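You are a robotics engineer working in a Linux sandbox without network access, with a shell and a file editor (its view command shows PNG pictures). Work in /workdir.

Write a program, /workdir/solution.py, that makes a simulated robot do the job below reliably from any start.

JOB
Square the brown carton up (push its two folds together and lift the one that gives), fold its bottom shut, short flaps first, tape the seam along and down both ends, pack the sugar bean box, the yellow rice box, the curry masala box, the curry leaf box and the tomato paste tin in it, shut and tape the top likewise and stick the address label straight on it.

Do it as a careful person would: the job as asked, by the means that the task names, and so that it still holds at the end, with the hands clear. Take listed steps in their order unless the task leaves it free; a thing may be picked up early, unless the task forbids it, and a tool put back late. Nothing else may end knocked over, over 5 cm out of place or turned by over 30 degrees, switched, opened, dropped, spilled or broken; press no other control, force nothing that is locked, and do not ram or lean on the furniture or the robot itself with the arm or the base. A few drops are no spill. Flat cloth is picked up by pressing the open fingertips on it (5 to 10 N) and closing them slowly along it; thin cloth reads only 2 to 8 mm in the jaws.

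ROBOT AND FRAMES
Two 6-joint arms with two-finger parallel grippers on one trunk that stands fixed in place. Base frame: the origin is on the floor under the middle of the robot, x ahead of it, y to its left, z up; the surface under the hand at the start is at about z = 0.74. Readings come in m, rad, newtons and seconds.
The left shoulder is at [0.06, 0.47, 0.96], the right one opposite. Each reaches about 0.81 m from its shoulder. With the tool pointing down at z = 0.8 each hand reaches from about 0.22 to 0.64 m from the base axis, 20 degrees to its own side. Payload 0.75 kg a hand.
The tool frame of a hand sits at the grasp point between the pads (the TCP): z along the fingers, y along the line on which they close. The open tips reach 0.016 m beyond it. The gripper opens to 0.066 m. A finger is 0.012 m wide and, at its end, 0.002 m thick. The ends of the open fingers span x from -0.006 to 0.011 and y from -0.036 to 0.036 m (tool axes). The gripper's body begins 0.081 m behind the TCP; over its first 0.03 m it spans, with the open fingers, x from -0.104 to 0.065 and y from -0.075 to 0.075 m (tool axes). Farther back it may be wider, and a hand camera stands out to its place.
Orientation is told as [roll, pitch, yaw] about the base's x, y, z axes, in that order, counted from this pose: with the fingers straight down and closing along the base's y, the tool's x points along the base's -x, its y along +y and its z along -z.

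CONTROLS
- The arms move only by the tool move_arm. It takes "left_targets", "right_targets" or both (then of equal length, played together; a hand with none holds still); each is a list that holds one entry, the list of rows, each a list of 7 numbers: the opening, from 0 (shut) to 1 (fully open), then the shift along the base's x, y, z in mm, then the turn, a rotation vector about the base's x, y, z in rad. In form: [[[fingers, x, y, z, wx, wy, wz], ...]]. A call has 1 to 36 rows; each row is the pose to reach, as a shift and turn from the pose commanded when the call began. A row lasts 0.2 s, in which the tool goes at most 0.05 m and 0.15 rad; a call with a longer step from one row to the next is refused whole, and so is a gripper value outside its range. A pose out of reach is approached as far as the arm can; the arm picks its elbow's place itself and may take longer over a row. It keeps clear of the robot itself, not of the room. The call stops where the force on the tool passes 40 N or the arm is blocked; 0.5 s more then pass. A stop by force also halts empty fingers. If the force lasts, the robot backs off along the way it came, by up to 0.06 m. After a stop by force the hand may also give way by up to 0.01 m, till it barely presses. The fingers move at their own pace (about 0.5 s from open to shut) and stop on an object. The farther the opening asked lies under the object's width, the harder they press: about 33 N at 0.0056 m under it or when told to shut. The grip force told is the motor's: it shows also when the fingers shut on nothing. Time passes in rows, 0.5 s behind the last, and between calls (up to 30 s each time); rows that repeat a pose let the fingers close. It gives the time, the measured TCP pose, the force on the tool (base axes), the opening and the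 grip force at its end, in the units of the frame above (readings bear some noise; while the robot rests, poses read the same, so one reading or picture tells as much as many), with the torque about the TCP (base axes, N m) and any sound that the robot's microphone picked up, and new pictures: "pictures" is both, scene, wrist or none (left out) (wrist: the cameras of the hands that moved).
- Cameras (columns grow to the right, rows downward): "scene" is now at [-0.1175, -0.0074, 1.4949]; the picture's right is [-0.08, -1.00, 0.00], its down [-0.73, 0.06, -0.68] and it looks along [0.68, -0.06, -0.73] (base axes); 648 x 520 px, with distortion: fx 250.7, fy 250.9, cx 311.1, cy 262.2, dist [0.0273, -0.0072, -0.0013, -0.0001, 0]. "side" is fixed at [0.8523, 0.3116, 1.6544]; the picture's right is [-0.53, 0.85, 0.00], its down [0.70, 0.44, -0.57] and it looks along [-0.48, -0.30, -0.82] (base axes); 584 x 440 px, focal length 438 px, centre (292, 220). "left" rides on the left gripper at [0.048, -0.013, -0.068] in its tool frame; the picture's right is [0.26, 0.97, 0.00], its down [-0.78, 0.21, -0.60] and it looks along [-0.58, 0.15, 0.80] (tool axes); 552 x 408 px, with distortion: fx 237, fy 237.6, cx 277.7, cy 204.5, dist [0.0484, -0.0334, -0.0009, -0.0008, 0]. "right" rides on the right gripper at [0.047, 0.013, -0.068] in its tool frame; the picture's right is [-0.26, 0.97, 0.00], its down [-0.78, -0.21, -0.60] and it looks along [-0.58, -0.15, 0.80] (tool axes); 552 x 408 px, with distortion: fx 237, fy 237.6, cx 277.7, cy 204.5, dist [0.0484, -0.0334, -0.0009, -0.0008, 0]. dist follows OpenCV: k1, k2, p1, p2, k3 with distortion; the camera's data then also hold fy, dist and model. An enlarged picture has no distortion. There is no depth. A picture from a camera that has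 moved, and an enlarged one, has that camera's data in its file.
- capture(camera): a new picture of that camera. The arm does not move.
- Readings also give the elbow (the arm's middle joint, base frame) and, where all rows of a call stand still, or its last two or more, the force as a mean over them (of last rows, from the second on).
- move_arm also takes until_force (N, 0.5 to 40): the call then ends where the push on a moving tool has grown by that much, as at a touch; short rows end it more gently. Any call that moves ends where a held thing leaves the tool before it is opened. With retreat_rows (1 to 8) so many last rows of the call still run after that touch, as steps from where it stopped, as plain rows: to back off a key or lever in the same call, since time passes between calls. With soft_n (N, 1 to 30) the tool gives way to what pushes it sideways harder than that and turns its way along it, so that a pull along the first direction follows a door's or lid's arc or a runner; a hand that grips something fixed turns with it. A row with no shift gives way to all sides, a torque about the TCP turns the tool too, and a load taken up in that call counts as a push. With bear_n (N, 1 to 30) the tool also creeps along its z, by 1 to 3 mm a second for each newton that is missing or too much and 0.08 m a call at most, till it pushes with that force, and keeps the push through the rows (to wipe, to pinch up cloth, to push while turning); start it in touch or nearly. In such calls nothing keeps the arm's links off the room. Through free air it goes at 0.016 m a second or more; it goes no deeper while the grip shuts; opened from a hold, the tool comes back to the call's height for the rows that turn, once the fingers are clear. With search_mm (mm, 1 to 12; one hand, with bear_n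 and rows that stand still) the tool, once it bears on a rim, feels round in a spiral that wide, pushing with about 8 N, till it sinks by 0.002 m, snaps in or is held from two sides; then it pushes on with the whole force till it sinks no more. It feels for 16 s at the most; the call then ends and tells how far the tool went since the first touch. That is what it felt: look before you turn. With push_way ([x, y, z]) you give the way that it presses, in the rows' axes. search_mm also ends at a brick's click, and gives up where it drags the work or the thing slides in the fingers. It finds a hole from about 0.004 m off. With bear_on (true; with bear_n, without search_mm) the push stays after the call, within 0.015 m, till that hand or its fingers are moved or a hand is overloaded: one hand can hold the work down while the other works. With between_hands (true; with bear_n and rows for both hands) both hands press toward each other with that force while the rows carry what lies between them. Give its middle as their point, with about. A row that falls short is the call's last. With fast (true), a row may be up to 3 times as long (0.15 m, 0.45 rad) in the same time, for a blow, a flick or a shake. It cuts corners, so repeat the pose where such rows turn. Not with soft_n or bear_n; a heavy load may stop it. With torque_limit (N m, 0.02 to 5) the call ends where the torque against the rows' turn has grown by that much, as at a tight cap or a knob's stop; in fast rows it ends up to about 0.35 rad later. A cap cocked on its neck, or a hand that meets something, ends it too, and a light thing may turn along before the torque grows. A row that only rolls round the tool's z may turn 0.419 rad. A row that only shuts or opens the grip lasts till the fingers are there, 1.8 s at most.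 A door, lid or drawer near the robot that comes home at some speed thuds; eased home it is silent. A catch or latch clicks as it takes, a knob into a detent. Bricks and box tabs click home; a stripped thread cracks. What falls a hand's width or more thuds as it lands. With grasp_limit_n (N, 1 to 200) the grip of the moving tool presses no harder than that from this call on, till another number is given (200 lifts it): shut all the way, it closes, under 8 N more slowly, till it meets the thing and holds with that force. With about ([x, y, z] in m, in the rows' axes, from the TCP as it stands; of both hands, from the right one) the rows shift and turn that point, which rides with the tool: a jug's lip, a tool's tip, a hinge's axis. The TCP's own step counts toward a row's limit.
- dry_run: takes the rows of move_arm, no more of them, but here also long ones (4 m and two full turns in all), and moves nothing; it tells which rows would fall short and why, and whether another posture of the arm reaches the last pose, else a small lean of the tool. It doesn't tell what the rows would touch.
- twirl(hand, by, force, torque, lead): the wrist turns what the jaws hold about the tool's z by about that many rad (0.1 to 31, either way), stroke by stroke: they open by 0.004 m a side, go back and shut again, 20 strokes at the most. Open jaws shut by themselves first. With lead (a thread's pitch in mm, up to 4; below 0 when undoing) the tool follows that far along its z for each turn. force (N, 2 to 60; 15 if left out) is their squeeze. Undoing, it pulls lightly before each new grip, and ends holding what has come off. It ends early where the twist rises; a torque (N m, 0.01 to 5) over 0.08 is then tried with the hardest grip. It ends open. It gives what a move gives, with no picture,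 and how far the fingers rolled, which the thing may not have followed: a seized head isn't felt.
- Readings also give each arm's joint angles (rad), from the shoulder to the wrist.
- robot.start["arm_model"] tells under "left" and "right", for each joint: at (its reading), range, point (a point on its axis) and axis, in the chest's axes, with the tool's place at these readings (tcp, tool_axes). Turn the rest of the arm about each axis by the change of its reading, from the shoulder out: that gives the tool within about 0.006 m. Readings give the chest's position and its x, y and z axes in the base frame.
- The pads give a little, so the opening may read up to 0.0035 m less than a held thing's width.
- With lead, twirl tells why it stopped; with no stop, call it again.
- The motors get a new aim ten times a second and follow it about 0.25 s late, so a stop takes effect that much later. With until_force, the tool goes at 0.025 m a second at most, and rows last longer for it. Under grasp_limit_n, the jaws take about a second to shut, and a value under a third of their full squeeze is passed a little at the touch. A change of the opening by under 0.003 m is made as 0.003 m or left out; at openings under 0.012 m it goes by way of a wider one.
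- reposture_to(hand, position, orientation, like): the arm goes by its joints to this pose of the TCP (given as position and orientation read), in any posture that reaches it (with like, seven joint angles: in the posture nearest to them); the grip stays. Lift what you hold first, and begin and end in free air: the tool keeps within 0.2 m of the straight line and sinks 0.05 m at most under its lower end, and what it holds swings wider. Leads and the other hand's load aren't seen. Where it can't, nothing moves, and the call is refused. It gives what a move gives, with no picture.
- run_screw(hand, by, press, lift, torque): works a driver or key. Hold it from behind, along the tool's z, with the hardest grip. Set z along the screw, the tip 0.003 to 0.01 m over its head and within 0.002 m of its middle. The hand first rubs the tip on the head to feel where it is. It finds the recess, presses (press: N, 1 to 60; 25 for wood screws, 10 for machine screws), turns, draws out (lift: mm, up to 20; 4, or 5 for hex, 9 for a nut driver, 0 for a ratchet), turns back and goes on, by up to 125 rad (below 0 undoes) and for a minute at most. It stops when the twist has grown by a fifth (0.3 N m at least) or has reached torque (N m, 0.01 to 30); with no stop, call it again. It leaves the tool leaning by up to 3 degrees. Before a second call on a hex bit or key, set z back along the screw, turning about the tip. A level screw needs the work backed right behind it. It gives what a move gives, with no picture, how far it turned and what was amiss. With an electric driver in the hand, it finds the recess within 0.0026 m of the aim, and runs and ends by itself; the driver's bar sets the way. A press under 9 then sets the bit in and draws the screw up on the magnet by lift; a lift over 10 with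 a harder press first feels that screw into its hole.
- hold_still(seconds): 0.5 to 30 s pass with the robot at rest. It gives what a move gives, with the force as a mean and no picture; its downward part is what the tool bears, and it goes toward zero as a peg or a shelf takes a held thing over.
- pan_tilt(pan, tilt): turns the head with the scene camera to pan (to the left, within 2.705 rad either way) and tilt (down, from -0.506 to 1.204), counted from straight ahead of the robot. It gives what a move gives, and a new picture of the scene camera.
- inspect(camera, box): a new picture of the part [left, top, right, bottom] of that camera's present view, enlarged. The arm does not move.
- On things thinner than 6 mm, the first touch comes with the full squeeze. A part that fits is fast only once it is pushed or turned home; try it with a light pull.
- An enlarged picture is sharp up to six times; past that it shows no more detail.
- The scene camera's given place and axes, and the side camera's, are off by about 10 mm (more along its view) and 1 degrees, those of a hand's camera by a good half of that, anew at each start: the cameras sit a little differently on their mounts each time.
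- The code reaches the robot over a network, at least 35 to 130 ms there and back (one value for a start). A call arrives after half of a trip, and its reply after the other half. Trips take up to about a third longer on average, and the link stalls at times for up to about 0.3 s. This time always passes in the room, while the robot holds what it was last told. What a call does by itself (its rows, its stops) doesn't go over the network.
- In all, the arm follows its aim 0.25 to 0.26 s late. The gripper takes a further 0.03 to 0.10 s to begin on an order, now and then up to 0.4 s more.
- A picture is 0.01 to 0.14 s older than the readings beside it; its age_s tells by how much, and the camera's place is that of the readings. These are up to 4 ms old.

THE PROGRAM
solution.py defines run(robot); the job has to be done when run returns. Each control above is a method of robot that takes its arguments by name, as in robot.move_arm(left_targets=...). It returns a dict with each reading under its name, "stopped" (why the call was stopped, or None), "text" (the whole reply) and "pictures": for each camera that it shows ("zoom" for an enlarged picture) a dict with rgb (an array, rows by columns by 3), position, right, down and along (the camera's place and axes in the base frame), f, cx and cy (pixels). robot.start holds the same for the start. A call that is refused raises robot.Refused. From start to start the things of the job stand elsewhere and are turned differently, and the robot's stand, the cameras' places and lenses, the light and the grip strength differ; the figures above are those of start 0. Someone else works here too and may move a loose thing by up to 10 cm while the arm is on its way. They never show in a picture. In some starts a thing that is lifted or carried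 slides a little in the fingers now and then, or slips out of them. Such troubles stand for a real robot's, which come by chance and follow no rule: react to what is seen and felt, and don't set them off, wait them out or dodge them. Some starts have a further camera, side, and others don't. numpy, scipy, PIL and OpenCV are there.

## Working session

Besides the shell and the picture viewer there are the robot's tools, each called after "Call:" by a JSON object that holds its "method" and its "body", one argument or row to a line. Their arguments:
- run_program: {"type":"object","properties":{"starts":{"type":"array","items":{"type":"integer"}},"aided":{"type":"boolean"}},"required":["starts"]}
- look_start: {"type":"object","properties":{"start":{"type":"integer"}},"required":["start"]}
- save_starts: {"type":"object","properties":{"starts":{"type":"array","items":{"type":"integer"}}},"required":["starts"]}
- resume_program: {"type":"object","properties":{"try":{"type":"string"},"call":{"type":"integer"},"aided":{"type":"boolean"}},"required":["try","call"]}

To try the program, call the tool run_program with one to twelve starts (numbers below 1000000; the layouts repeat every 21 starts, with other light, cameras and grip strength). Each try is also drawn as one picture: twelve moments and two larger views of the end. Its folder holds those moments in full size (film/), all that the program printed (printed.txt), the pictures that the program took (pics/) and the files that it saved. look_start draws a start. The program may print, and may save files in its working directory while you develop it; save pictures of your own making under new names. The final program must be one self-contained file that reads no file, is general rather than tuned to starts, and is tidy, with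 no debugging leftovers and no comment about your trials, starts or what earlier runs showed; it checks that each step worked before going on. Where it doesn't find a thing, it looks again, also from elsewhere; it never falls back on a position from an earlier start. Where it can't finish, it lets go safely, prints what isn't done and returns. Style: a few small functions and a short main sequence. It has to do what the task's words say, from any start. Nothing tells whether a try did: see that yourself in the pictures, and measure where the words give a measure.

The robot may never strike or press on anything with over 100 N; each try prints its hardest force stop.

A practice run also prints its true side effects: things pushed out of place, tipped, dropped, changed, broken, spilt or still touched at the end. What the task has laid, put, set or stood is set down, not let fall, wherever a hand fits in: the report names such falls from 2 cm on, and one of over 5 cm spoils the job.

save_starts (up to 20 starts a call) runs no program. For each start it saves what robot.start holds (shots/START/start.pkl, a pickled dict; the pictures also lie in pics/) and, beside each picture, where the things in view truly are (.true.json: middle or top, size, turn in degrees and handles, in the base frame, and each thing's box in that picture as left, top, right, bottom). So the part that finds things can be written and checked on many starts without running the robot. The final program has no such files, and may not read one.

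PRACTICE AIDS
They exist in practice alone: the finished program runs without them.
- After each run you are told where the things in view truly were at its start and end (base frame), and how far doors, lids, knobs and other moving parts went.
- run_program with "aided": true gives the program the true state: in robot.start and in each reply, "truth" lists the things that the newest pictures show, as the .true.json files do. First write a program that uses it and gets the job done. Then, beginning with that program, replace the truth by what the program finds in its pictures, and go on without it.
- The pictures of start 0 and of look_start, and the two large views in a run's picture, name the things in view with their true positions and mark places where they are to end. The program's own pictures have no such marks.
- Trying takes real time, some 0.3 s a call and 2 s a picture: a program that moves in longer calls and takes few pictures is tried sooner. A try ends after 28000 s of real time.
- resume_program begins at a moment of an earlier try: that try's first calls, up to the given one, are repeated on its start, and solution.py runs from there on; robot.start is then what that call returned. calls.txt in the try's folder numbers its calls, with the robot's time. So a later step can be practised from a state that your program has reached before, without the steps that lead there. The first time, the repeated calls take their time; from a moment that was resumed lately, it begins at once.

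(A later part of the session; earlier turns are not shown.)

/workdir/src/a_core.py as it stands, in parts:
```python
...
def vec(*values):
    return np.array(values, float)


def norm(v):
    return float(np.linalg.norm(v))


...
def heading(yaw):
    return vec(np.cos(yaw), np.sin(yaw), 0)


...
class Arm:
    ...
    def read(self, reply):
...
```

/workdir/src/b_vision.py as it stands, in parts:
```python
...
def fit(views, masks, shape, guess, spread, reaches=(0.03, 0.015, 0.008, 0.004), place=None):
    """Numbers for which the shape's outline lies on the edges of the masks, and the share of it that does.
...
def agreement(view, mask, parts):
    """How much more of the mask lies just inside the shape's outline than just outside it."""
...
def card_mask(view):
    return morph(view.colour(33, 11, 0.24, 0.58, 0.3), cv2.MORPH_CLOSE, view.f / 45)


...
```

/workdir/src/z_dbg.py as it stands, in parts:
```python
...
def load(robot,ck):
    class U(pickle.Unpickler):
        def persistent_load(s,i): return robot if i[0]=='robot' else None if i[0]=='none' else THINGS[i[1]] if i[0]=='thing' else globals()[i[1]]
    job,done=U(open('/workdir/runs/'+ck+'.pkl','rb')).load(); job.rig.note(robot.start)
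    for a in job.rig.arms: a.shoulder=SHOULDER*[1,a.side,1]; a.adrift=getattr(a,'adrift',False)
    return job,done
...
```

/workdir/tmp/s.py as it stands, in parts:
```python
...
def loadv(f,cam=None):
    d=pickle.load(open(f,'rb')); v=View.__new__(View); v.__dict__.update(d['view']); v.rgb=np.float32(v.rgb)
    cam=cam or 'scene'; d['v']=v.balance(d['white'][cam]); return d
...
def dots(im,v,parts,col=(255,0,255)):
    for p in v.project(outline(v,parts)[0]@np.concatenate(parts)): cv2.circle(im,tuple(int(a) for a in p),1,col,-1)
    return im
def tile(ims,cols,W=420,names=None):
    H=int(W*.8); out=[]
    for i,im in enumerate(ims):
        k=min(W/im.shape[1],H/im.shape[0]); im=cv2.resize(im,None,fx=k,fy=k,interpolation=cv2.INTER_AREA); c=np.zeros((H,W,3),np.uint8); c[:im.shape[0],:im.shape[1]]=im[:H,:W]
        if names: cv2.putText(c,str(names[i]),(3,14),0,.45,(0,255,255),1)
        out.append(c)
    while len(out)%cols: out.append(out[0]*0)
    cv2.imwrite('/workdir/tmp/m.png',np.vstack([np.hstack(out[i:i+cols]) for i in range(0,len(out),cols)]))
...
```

View /workdir/tmp/m.png

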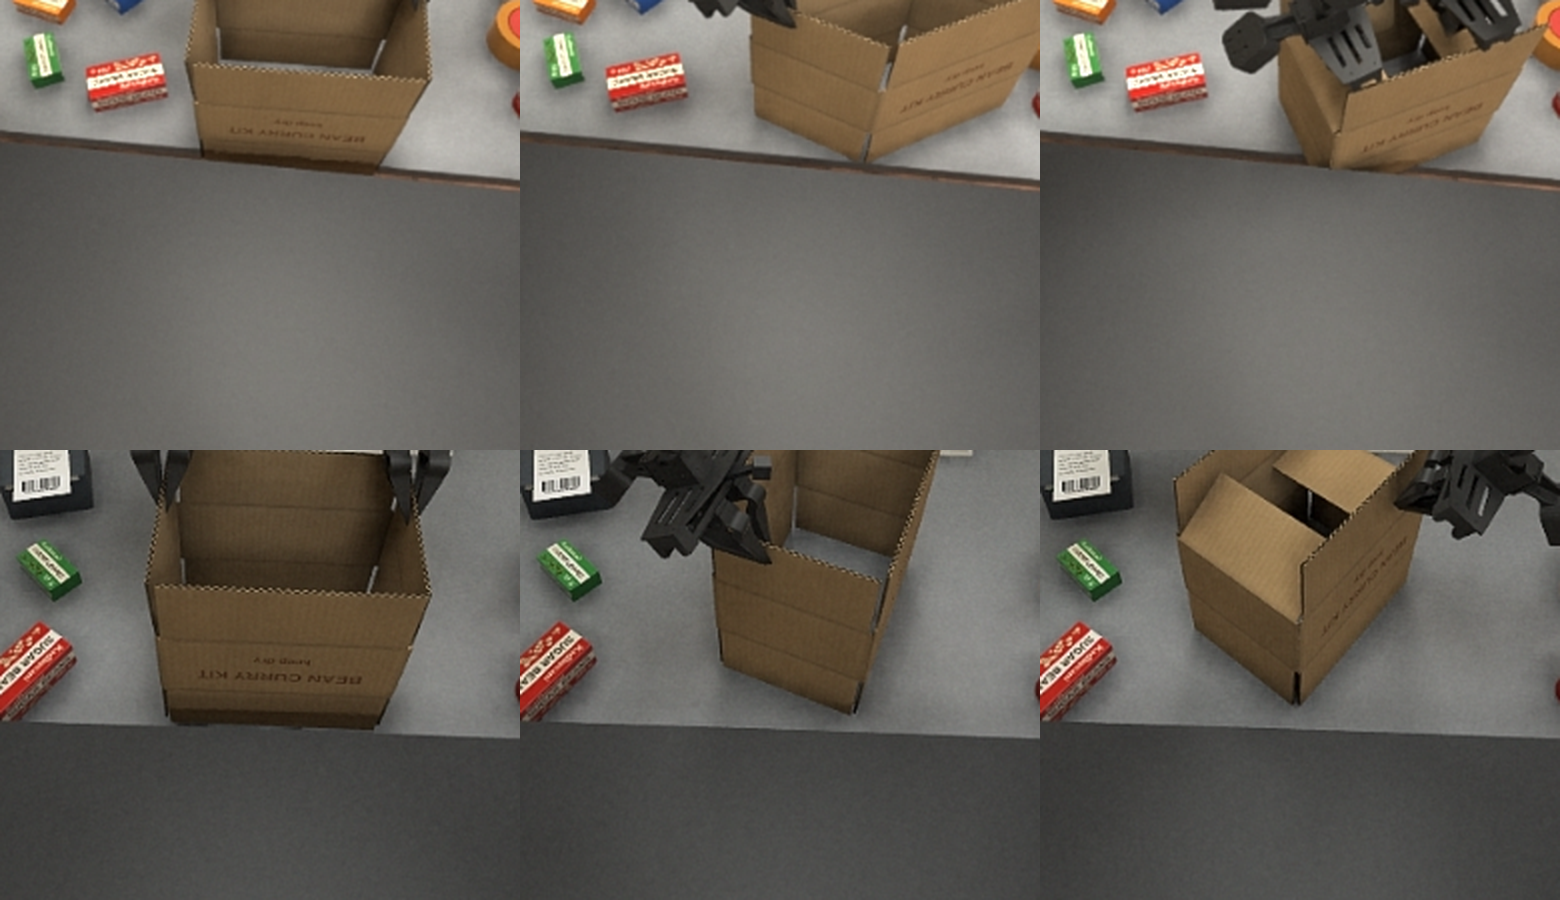

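View /workdir/tmp/m2.png

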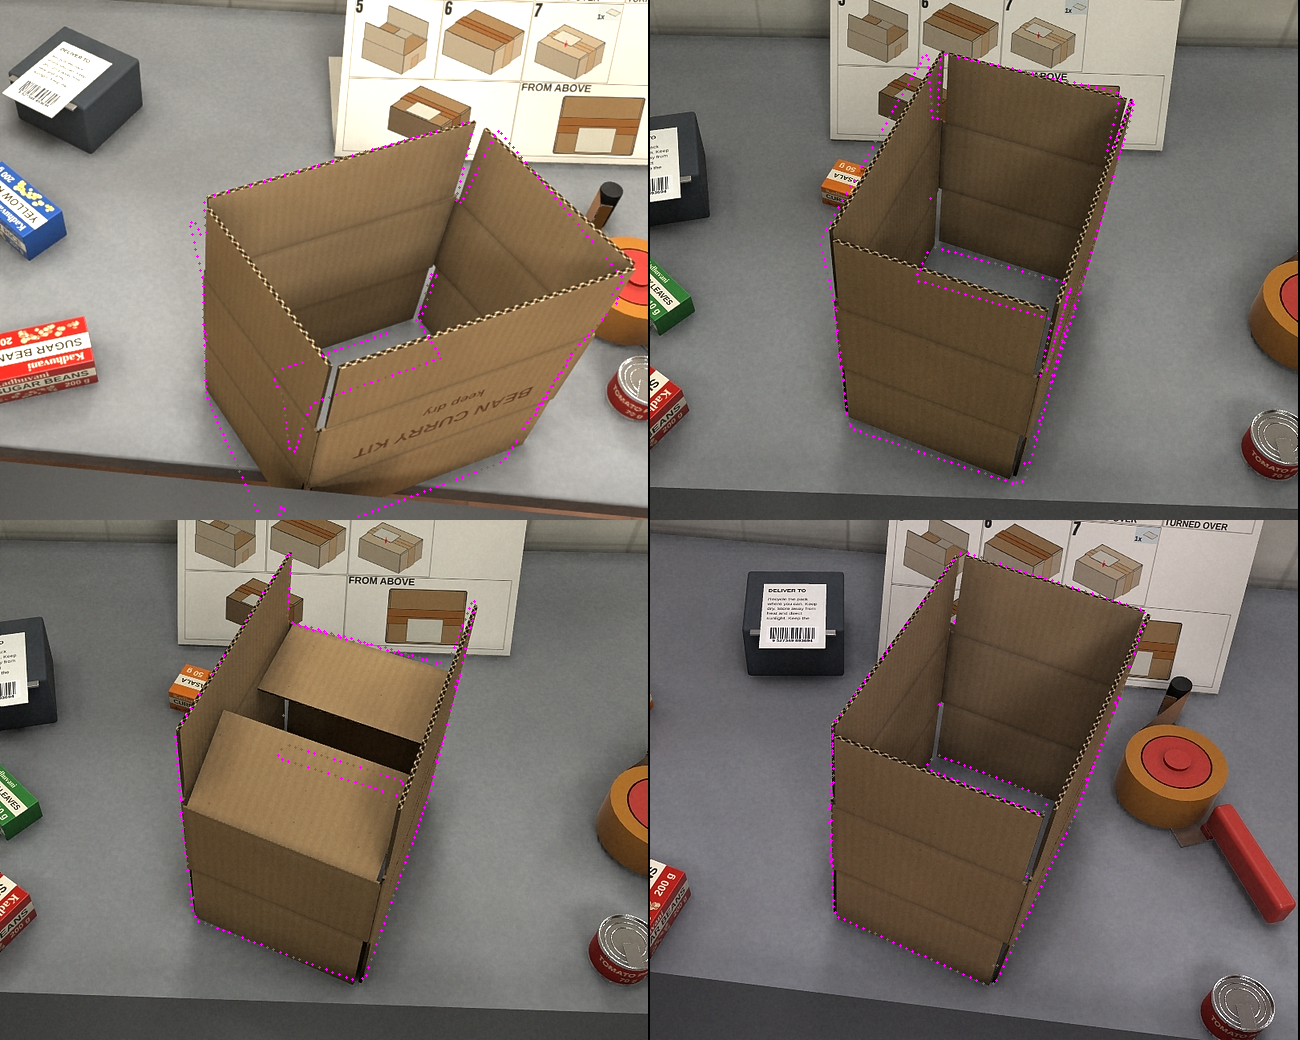

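```bash
cd /workdir; cat tmp/s.py tmp/fset.py tmp/ck.py tmp/ed.py tmp/fake.py tmp/lay.py; ls runs/*/v*_box.pkl | wc -l; nproc; ls tmp/*.py
```

```text
# offline prelude for the src build
import json,sys,glob,pickle,os
src=''.join(open(f).read() for f in sorted(glob.glob('/workdir/src/[a-y]_*.py')))
exec('\n'.join(l for l in src.split('\n') if not l.endswith('#D')))
np.set_printoptions(precision=3,suppress=True,linewidth=200)
def loadv(f,cam=None):
    d=pickle.load(open(f,'rb')); v=View.__new__(View); v.__dict__.update(d['view']); v.rgb=np.float32(v.rgb)
    cam=cam or 'scene'; d['v']=v.balance(d['white'][cam]); return d
def picview(f):
    c=json.load(open(f[:-4]+'.json')); c=c.get('camera',c) if isinstance(c.get('camera'),dict) else c
    return View(dict(c,rgb=cv2.imread(f)[...,::-1]))
def bgr(v,g=1.2): return np.clip(v.rgb*g,0,255).astype(np.uint8)[...,::-1].copy()
def dots(im,v,parts,col=(255,0,255)):
    for p in v.project(outline(v,parts)[0]@np.concatenate(parts)): cv2.circle(im,tuple(int(a) for a in p),1,col,-1)
    return im
def tile(ims,cols,W=420,names=None):
    H=int(W*.8); out=[]
    for i,im in enumerate(ims):
        k=min(W/im.shape[1],H/im.shape[0]); im=cv2.resize(im,None,fx=k,fy=k,interpolation=cv2.INTER_AREA); c=np.zeros((H,W,3),np.uint8); c[:im.shape[0],:im.shape[1]]=im[:H,:W]
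        if names: cv2.putText(c,str(names[i]),(3,14),0,.45,(0,255,255),1)
        out.append(c)
    while len(out)%cols: out.append(out[0]*0)
    cv2.imwrite('/workdir/tmp/m.png',np.vstack([np.hstack(out[i:i+cols]) for i in range(0,len(out),cols)]))
def truth(n):
    T={t['name']:t for f in glob.glob(f'/workdir/shots/{n}/pics/*.true.json') for t in json.load(open(f))['things']}
    t=T['brown carton back wall']; a=unit(t['axis']); yaw=np.arctan2(a[0],-a[1]); yaw=wrap(yaw+np.pi/2,np.pi)-np.pi/2; u=heading(yaw)
    T['flat']=np.r_[vec(*t['centre'][:2])-.085*u[:2],yaw]
    return T
def fake_arm(side,q=None):
    a=Arm('right' if side>0 else 'left',side); a.q=joints_for(side,PARKED*[1,side,1],DOWN) if q is None else q; a.aim_at(a.q); a.p,a.R=a.aim_p,a.aim_R; return a
def fake_gun():
    g=Gun.__new__(Gun); g.arm=fake_arm(1); g.axes=tool(rot(Y,-44)@-Z,-Y).T; g.origin=g.axes@vec(-.04,0,.006); g.origin,g.axes=rot(Y,-5)@g.origin,rot(Y,-5)@g.axes; return g
exec(open('/workdir/tmp/ck.py').read())
RUNS.update({n:f'075_start{n}' for n in (15,16,17,18,19)})
def views(n):
    run=RUNS[n]; j=first_ck(run); T=truth(n)
    log=open(f'runs/{run}/log.txt').read()
    m=re.search(r'\[(\d+)\] down',log); last=int(m.group(1)) if m else 999
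    cks=sorted(int(f.split('ck')[-1][:-4]) for f in glob.glob(f'runs/{run}/ck*.pkl')); 
    whole=picview(f'runs/{run}/pics/000_scene.png'); white=table_colour([whole])
    out=[]
    for f in sorted(glob.glob(f'runs/{run}/pics/*zoom.png')):
        k=int(f.split('/')[-1][:3])
        if k>min(last,(cks[0]+4 if cks else 999),110): break
        v=picview(f)
        if j: v=j.eyes.on_head(v,j.eyes.fix['scene'])
        out.append((f,v.balance(white)))
    return T,out
exec(open('/workdir/tmp/s.py').read())
class Dummy: pass
def loadck(ck):
    class U(pickle.Unpickler):
        def persistent_load(s,i): return None if i[0] in('robot','none') else {t.name:t for t in (*GOODS,HANDLE,LABEL)}[i[1]] if i[0]=='thing' else globals()[i[1]]
    return U(open('/workdir/runs/'+ck+'.pkl','rb')).load()[0]
def first_ck(run):
    fs=sorted(glob.glob(f'/workdir/runs/{run}/ck*.pkl'),key=lambda f:int(f.split('ck')[-1][:-4]))
    return loadck(fs[0][14:-4]) if fs else None
def flat_pose(run):
    l=[l for l in open(f'/workdir/runs/{run}/log.txt') if l.startswith('calibration')][-1]
    return vec(*map(float,l[l.index('[')+1:l.index(']')].split()))
RUNS={n:f'074_start{n}' for n in (0,3,4,7,8,9,10,11,12,13,14)}; RUNS.update({n:f'070_start{n}' for n in (1,2,5,6)})
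_l=loadck
def loadck(ck):
    j=_l(ck)
    for a in j.rig.arms: a.shoulder=SHOULDER*[1,a.side,1]
    return j
def sub(f,a,b,c=1):
    f=f.replace("src/","")
    s=open('/workdir/src/'+f).read(); assert a in s,(f,a); open('/workdir/src/'+f,'w').write(s.replace(a,b,c))
def cut(f,a,b,new):
    f=f.replace("src/","")
    s=open('/workdir/src/'+f).read(); i=s.index(a); j=s.index(b,i) if b else len(s); open('/workdir/src/'+f,'w').write(s[:i]+new+s[j:])
exec(open('/workdir/tmp/ck.py').read())
import traceback
class FakeRig(Rig):
    def __init__(s):
        s.left,s.right=s.arms=fake_arm(-1),fake_arm(1); s.sounds='rip'; s.worst={}; s.robot=Dummy(); s.robot.Refused=KeyError
        for a in s.arms: a.width=.066; a.adrift=False; a.learn=lambda m:None; a.holds=lambda t:True; a.lag=lambda w:0.012 if w is not None else 0; a.sent=(a.p,a.R)
    def rec(s,a,q):
        fn=[f.name for f in traceback.extract_stack() if f.name not in('rec','play','move','go','shift','sweep','<module>','reach','glide','assume','reposture','<lambda>','retry','to','roll','pinch','trial','park')]
        k=(fn[0] if fn else '')+'/'+a.name[0]; p,R=chain(a.side,q)[:2]
        D=norm(p-.1998*R[:,2]-a.shoulder); m=a.margin(q)
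        if m<s.worst.get(k,(9,))[0]: s.worst[k]=(round(float(m),2),int(np.argmin(np.r_[np.minimum(q-JOINT_LIMITS[:,0],JOINT_LIMITS[:,1]-q),q[2]-.35])))
        a.q=q; a.aim_at(q); a.p,a.R=a.aim_p,a.aim_R
    def call(s,*a,**k): pass
    def reposture(s,a,q): s.rec(a,q)
    def play(s,rows,**k):
        for a,rs in rows.items():
            for q,g,w in rs: s.rec(a,q); a.grip=g
    def settle(s,*a,**k): pass
def fake_job(pose):
    j=Job.__new__(Job); j.rig=FakeRig(); j.carton=pose; j.see=lambda shape,*a,**k: vec(90,50); return j
exec(open('/workdir/tmp/fset.py').read())
def layout(n):
    T=truth(n); j=first_ck(RUNS[n]); goods={th:vec(*T[th.name]['centre'][:2],np.radians(T[th.name]['yaw'])) for th in GOODS}
    if j: gun,label=j.gun.pose,j.bench.label
    else: gun,label=vec(.476-.085*np.cos(.26),-.277-.085*np.sin(.26)-.006,.26),vec(.606,.322,.37)
    return T['flat'],gun,label,goods
def plan_image(items,pts=(),name=''):
    im=np.full((300,480,3),255,np.uint8); P=lambda p:np.int32(np.stack([(0.6-p[...,1])*400,(0.8-p[...,0])*400],-1))
    for parts,col in items:
        for part in parts: cv2.polylines(im,[cv2.convexHull(P(part))],1,col,1)
    for q,col in pts:
        for p in P(q): im[np.clip(p[1],0,299),np.clip(p[0],0,479)]=col
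    cv2.putText(im,name,(3,14),0,.45,(0,0,0),1); return im
511
2
tmp/a.py
tmp/ana1.py
tmp/ana2.py
tmp/ana3.py
tmp/ana4.py
tmp/ana5.py
tmp/cal1.py
tmp/cal2.py
tmp/cal3.py
tmp/ck.py
tmp/col.py
tmp/e1.py
tmp/e2.py
tmp/e3.py
tmp/ed.py
tmp/edge.py
tmp/fake.py
tmp/far.py
tmp/fk.py
tmp/fset.py
tmp/g1.py
tmp/g2.py
tmp/g3.py
tmp/g4.py
tmp/g5.py
tmp/h1.py
tmp/h2.py
tmp/k1.py
tmp/k2.py
tmp/lay.py
tmp/o.py
tmp/p1.py
tmp/p2.py
tmp/p3.py
tmp/p4.py
tmp/plan.py
tmp/r1.py
tmp/r2.py
tmp/r3.py
tmp/r4.py
tmp/r5.py
tmp/s.py
tmp/spot.py
tmp/su.py
tmp/t1.py
tmp/t2.py
tmp/t3.py
tmp/t4.py
tmp/t5.py
tmp/t6.py
tmp/t7.py
tmp/t8.py
tmp/tapestat.py
tmp/v.py
tmp/v1.py
tmp/v2.py
tmp/v3.py
tmp/v4.py
tmp/v5.py
tmp/v6.py
tmp/v7.py
tmp/x1.py
```

```bash
cd /workdir; cat > tmp/f1.py <<'EOF'
exec(open('/workdir/tmp/s.py').read())
fs=sorted(glob.glob('runs/0[78]*/v*_box.pkl')); from collections import Counter
print(len(fs))
C=Counter(); ex={}
for f in fs:
    d=pickle.load(open(f,'rb')); C[d['shape'],bool(d['truth'])]+=1
    if d['truth']: ex[d['shape']]=d
print(C)
for s in ('upturned','closing'):
  for t in ex[s]['truth']:
    if 'carton' in t['name']: print({k:v for k,v in t.items() if k!='box'})
  print(ex[s]['x'])
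EOF
python3 tmp/f1.py | cut -c1-260
```

```text
437
Counter({('upturned', True): 174, ('opened', True): 113, ('tube', True): 75, ('closing', True): 56, ('on_end', True): 17, ('closing', False): 2})
{'name': 'brown carton', 'centre': [0.366, -0.135, 0.876], 'size': [0.24, 0.101, 0.004], 'yaw': -19.0, 'tilt': 90, 'foot_top_z': [0.826, 0.927]}
{'name': 'brown carton inside', 'top': [0.394, -0.053, 0.921], 'size': [0.228, 0.158], 'yaw': -19.0}
{'name': 'brown carton front bottom flap', 'centre': [0.38, -0.094, 0.927], 'handles': [[0.355, -0.048, 0.927]], 'moves': 'turns', 'axis': [-0.94, 0.33, 0.0], 'pivot': [0.366, -0.135, 0.927], 'now': 90.3, 'shut_open': [90.0, 0.0]}
{'name': 'brown carton right bottom flap', 'centre': [0.472, -0.079, 0.919], 'handles': [[0.43, -0.092, 0.916]], 'moves': 'turns', 'axis': [-0.37, -0.93, 0.0], 'pivot': [0.512, -0.095, 0.923], 'now': 95.3, 'shut_open': [90.0, 0.0]}
{'name': 'brown carton front top flap', 'centre': [0.366, -0.134, 0.783], 'handles': [[0.366, -0.133, 0.748]], 'moves': 'turns', 'axis': [0.94, -0.33, 0.0], 'pivot': [0.366, -0.135, 0.826], 'now': 1.2, 'shut_open': [90.0, 0.0]}
{'name': 'brown carton right wall', 'centre': [0.512, -0.095, 0.876], 'moves': 'turns', 'axis': [0.0, 0.0, 1.0], 'pivot': [0.479, -0.173, 0.876], 'now': 87.8, 'shut_open': [90.0, 0.0]}
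{'name': 'brown carton left bottom flap', 'centre': [0.323, -0.029, 0.923], 'handles': [[0.365, -0.017, 0.922]], 'moves': 'turns', 'axis': [0.37, 0.93, 0.0], 'pivot': [0.282, -0.014, 0.923], 'now': 91.0, 'shut_open': [90.0, 0.0]}
{'name': 'brown carton back bottom flap', 'centre': [0.415, -0.014, 0.927], 'handles': [[0.44, -0.06, 0.927]], 'moves': 'turns', 'axis': [0.94, -0.33, 0.0], 'pivot': [0.429, 0.027, 0.927], 'now': 90.4, 'shut_open': [90.0, 0.0]}
{'name': 'brown carton back wall', 'centre': [0.429, 0.027, 0.876], 'moves': 'turns', 'axis': [0.0, 0.0, 1.0], 'pivot': [0.542, -0.015, 0.876], 'now': 92.2, 'shut_open': [90.0, 0.0]}
[ 0.4   -0.056  2.807  1.551  1.567]
{'name': 'brown carton', 'centre': [0.364, -0.109, 0.792], 'size': [0.24, 0.101, 0.004], 'yaw': 159.0, 'tilt': 90, 'foot_top_z': [0.742, 0.843]}
{'name': 'brown carton inside', 'top': [0.395, -0.028, 0.748], 'size': [0.228, 0.158], 'yaw': 159.0}
{'name': 'brown carton front top flap', 'centre': [0.379, -0.069, 0.843], 'handles': [[0.391, -0.036, 0.843]], 'moves': 'turns', 'axis': [-0.94, 0.35, 0.0], 'pivot': [0.364, -0.109, 0.843], 'now': 90.2, 'shut_open': [90.0, 0.0]}
{'name': 'brown carton left top flap', 'centre': [0.465, -0.056, 0.839], 'handles': [[0.432, -0.045, 0.839]], 'moves': 'turns', 'axis': [-0.32, -0.95, 0.0], 'pivot': [0.506, -0.07, 0.839], 'now': 90.0, 'shut_open': [90.0, 0.0]}
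[ 0.387 -0.028  2.779  1.507  1.545]
```

```bash
cd /workdir; cat > tmp/f1.py <<'EOF'
exec(open('/workdir/tmp/s.py').read())
import time
def truepose(d):
    T={t['name']:t for t in d['truth'] or []}
    if d['shape'] not in('upturned','closing','opened') or 'brown carton' not in T: return None
    c=T['brown carton']
    if abs(c['tilt']-90)>4: return None
    yaw=np.radians(c['yaw']%180 if c['yaw']%180>60 else c['yaw']%180+180); n=np.cross(heading(yaw),Z)
    return np.r_[(vec(*c['centre'])+.0868*n)[:2],yaw]
def items(pat='runs/0[78]*/v*_box.pkl'):
    for f in sorted(glob.glob(pat)):
        d=pickle.load(open(f,'rb')); t=truepose(d)
        if t is not None: yield f,d,t
if __name__=='__main__' and sys.argv[0].endswith('f1.py'):
    by={}
    for f,d,t in items(): by.setdefault(f.split('/')[1],[]).append((f,d['shape'],d['x'],t))
    for run,L in by.items():
        E=np.array([x[:3]-t for _,_,x,t in L]); m=np.median(E,0); E=E-m
        print(run,len(L),(m*[1000,1000,57.3]).round(),' '.join(f"{f.split('/')[-1][1:4]}{s[0]}{(e*[1000,1000,57.3]).round().astype(int)}" for (f,s,x,t),e in zip(L,E) if norm(e*[1,1,.12])>.0065))
EOF
python3 tmp/f1.py | cut -c1-260
```

```text
070_start1 17 [-7. -0. -0.] 125u[ 8 -1  0] 138u[ 7 -2  0] 139u[ 7 -2  0] 150u[ 7 -2  0] 210u[ 9 -1  0] 212u[ 9 -1  0]
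070_start2 17 [-6.  3.  1.] 138u[11 -5  0] 139u[11 -4  0] 150u[10 -5  0] 213u[10 -4  0] 215u[11 -4  0]
070_start4 6 [ 5. -1.  1.] 126u[-6  3  0]
070_start5 17 [-11.   5.   1.] 137u[12 -4 -1] 138u[12 -5 -1] 149u[12 -5  0] 212u[11 -4  0] 214u[11 -4  0]
070_start6 16 [-6.  1.  0.] 139u[11 -4  0] 140u[11 -4  0] 151u[ 9 -4  1] 210u[11 -4  1] 212u[11 -4  1]
071_start1 1 [-7.  0. -0.] 
074_start0 16 [-1.  5.  0.] 252u[10 -4  1] 253u[ 9 -4  1] 263u[ 9 -4  1] 324u[11 -4  0] 330u[11 -4  0]
074_start11 17 [-5. -2.  0.] 207u[ 8 -2  0] 213u[ 7 -2  0]
074_start12 15 [-6.  0.  0.] 137u[ 9 -2  0] 138u[10 -2  0] 148u[ 9 -3  0] 212u[ 9 -2  0] 218u[10 -3  0]
074_start3 17 [-8. -2.  0.] 134u[11 -5  0] 135u[11 -4  0] 145u[ 9 -4  1] 210u[10 -3  1] 216u[11 -4  1]
074_start8 15 [-6.  4.  1.] 134u[ 8 -5  0] 135u[ 8 -5  0] 145u[ 8 -4  0] 207u[10 -4  0] 213u[10 -4  0]
074_start9 11 [ 8. -2. -0.] 230u[-7  3  1]
080_start30 8 [ 3. -3. -0.] 
080_start34 16 [-6.  3.  1.] 135u[-13   7  -2] 147u[ 8 -3  0] 148u[ 7 -3  0] 158u[10 -5  0] 222u[ 9 -3  0] 228u[10 -3  1]
080_start35 13 [-6. -0.  1.] 128u[ 7 -2 -1] 140u[ 7 -3  0] 141u[ 8 -3  0] 151u[ 7 -3  0] 217u[ 9 -2  0] 223u[ 9 -2  0]
080_start36 6 [ -39. -124.  -40.] 152u[-3 -9 -4] 157u[ 0  0 -4] 162u[ 2 36 -1] 165u[-2 -7  1]
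080_start39 8 [ 0. -1. -0.] 270u[35  0  0]
080_start40 6 [5. 2. 1.] 
082_start41 3 [-3. -2. -0.] 155u[-20  20   0]
082_start46 5 [ 4. -2.  1.] 140u[-11   3   3]
082_start48 16 [-4.  1.  0.] 138u[11 -3  0] 139u[11 -3  0] 149u[11 -3  0] 216u[11 -3  0] 223u[11 -3  0]
082_start51 16 [-4.  0. -0.] 184u[10 -3  0] 185u[10 -4  0] 195u[ 8 -3  1] 260u[14 -4  0] 267u[13 -4  0]
082_start52 16 [-4.  5.  1.] 141u[ 7 -1 -1] 153u[12 -5  0] 154u[12 -5 -1] 164u[11 -3  0] 229u[11 -3  0] 236u[11 -3  0]
082_start54 15 [-5.  0.  0.] 164u[ 7 -2  0] 227u[ 9 -2  0] 234u[ 9 -2  0]
082_start56 17 [-3. -0.  0.] 141u[ 8 -4  0] 142u[ 8 -4  0] 152u[11 -4  0] 190u[ 8 -4  0] 202u[ 8 -4  0] 268u[ 9 -3  0] 275u[ 9 -3  0]
082_start58 8 [1. 4. 1.] 219u[ 9 -2  0] 220u[ 9 -2  0] 230u[ 9 -2  0]
082_start59 5 [ 3. -1.  0.] 190u[-9  3  0]
082_start60 18 [-7.  0.  0.] 163u[12 -3  0] 165u[12 -3  0] 175u[11 -4  0] 176u[11 -4  0] 186u[ 8 -3  1] 250u[12 -3  0] 257u[13 -4  0]
```

```bash
cd /workdir; sed -i 's/return np.r_\[(vec(\*c\[.centre.\])+.0868\*n)\[:2\],yaw\]/return np.r_[(vec(*c["centre"])+.0868*n+.0053*heading(yaw)*(-1 if d["shape"]=="upturned" else 1))[:2],yaw]/' tmp/f1.py; python3 tmp/f1.py | cut -c1-200 | grep "u\[\|o\[\|c\["; cat > tmp/f2.py <<'EOF'
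exec(open('/workdir/tmp/f1.py').read())
ims=[];names=[]
for f in ['080_start34/v135','082_start46/v140','082_start60/v151','082_start52/v141','080_start39/v270','082_start46/v152']:
    d=loadv('runs/'+f+'_box.pkl'); v=d['v']; m=card_mask(v); t=truepose(d); sh=globals()[d['shape']]
    g=np.r_[t,d['x'][3:]]
    x,s=fit([v],[m],sh,g,vec(.03,.03,.15,.3,.3),(0.06, 0.03, 0.015, 0.008, 0.004))
    x2,s2=fit([v],[m],sh,g,vec(.03,.03,.15,.3,.3),(0.015, 0.008, 0.004))
    x3,s3=fit([v],[m],sh,d['x'],vec(.03,.03,.15,.3,.3),(0.004,))
    print(f,t,'\n long',x,round(s,2),round(agreement(v,m,sh(x)),2),'\n short',x2,round(s2,2),round(agreement(v,m,sh(x2)),2),'\n was',x3,round(s3,2),round(agreement(v,m,sh(x3)),2))
    im=bgr(v); cv2.drawContours(im,cv2.findContours(np.uint8(m),cv2.RETR_LIST,cv2.CHAIN_APPROX_NONE)[0],-1,(0,255,0),1); ims.append(dots(im,v,sh(x2))); names.append(f)
tile(ims,3,540,names)
EOF
python3 tmp/f2.py
```

```text
070_start2 17 [-2.  1.  1.] 125u[-8  4  0]
070_start4 6 [-0.  1.  1.] 126u[-6  3  0]
070_start5 17 [-7.  3.  1.] 124u[-6  3  0]
074_start0 16 [4. 3. 0.] 240u[-6  3  0]
074_start11 17 [-1. -3.  0.] 122u[-6  3 -1]
074_start3 17 [-3. -3.  0.] 122u[-11   7  -1]
074_start9 11 [ 3. -0. -0.] 230u[-7  3  1]
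080_start34 16 [-2.  1.  1.] 135u[-23  10  -2]
080_start36 6 [ -44. -124.  -40.] 152u[-3 -9 -4] 157u[ 0  0 -4] 162u[ 2 36 -1] 165u[-2 -7  1]
080_start39 8 [-5.  0. -0.] 270u[34 -1  0]
082_start41 3 [-5.  3. -0.] 155u[-20  20   0]
082_start46 5 [0. 1. 1.] 140u[-11   2   3]
082_start51 16 [ 1. -1. -0.] 172u[-7  3  0]
082_start54 15 [-1. -0.  0.] 141u[-7  4  0]
082_start58 8 [-4.  4.  1.] 219u[ 9 -1  0] 220u[ 9 -1  0] 230u[ 9 -1  0]
082_start59 5 [-2.  0.  0.] 190u[-9  4  0]
080_start34/v135 [ 0.368 -0.065  2.67 ] 
 long [ 0.355 -0.059  2.668 -0.004 -0.001] 0.37 0.79 
 short [ 0.357 -0.06   2.669 -0.007  0.001] 0.39 0.78 
 was [ 0.344 -0.053  2.658 -0.    -0.009] 0.47 0.82
082_start46/v140 [ 0.386 -0.057  2.775] 
 long [ 0.382 -0.055  2.784  0.035 -0.002] 0.32 0.83 
 short [ 0.386 -0.055  2.772  0.082  0.02 ] 0.5 0.83 
 was [ 0.375 -0.054  2.831 -0.066 -0.081] 0.33 0.8
082_start60/v151 [ 0.398 -0.052  2.793] 
 long [ 0.392 -0.05   2.784 -0.     0.038] 0.69 0.81 
 short [ 0.393 -0.05   2.783  0.005  0.042] 0.68 0.81 
 was [ 0.392 -0.05   2.784  0.001  0.038] 0.69 0.81
082_start52/v141 [ 0.389 -0.059  2.775] 
 long [ 0.388 -0.053  2.777 -0.023  0.03 ] 0.7 0.81 
 short [ 0.388 -0.053  2.777 -0.019  0.031] 0.72 0.81 
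 was [ 0.388 -0.053  2.777 -0.01   0.032] 0.71 0.81
080_start39/v270 [0.328 0.012 3.159] 
 long [0.357 0.012 3.152 2.026 0.338] 0.46 0.76 
 short [0.326 0.011 3.155 1.639 0.284] 0.61 0.78 
 was [0.358 0.012 3.153 1.688 0.725] 0.43 0.7
082_start46/v152 [ 0.384 -0.054  2.775] 
 long [ 0.384 -0.054  2.785  1.795  0.021] 0.5 0.82 
 short [ 0.384 -0.054  2.785  1.774  0.023] 0.5 0.82 
 was [ 0.385 -0.054  2.786  1.798  0.02 ] 0.52 0.82
```

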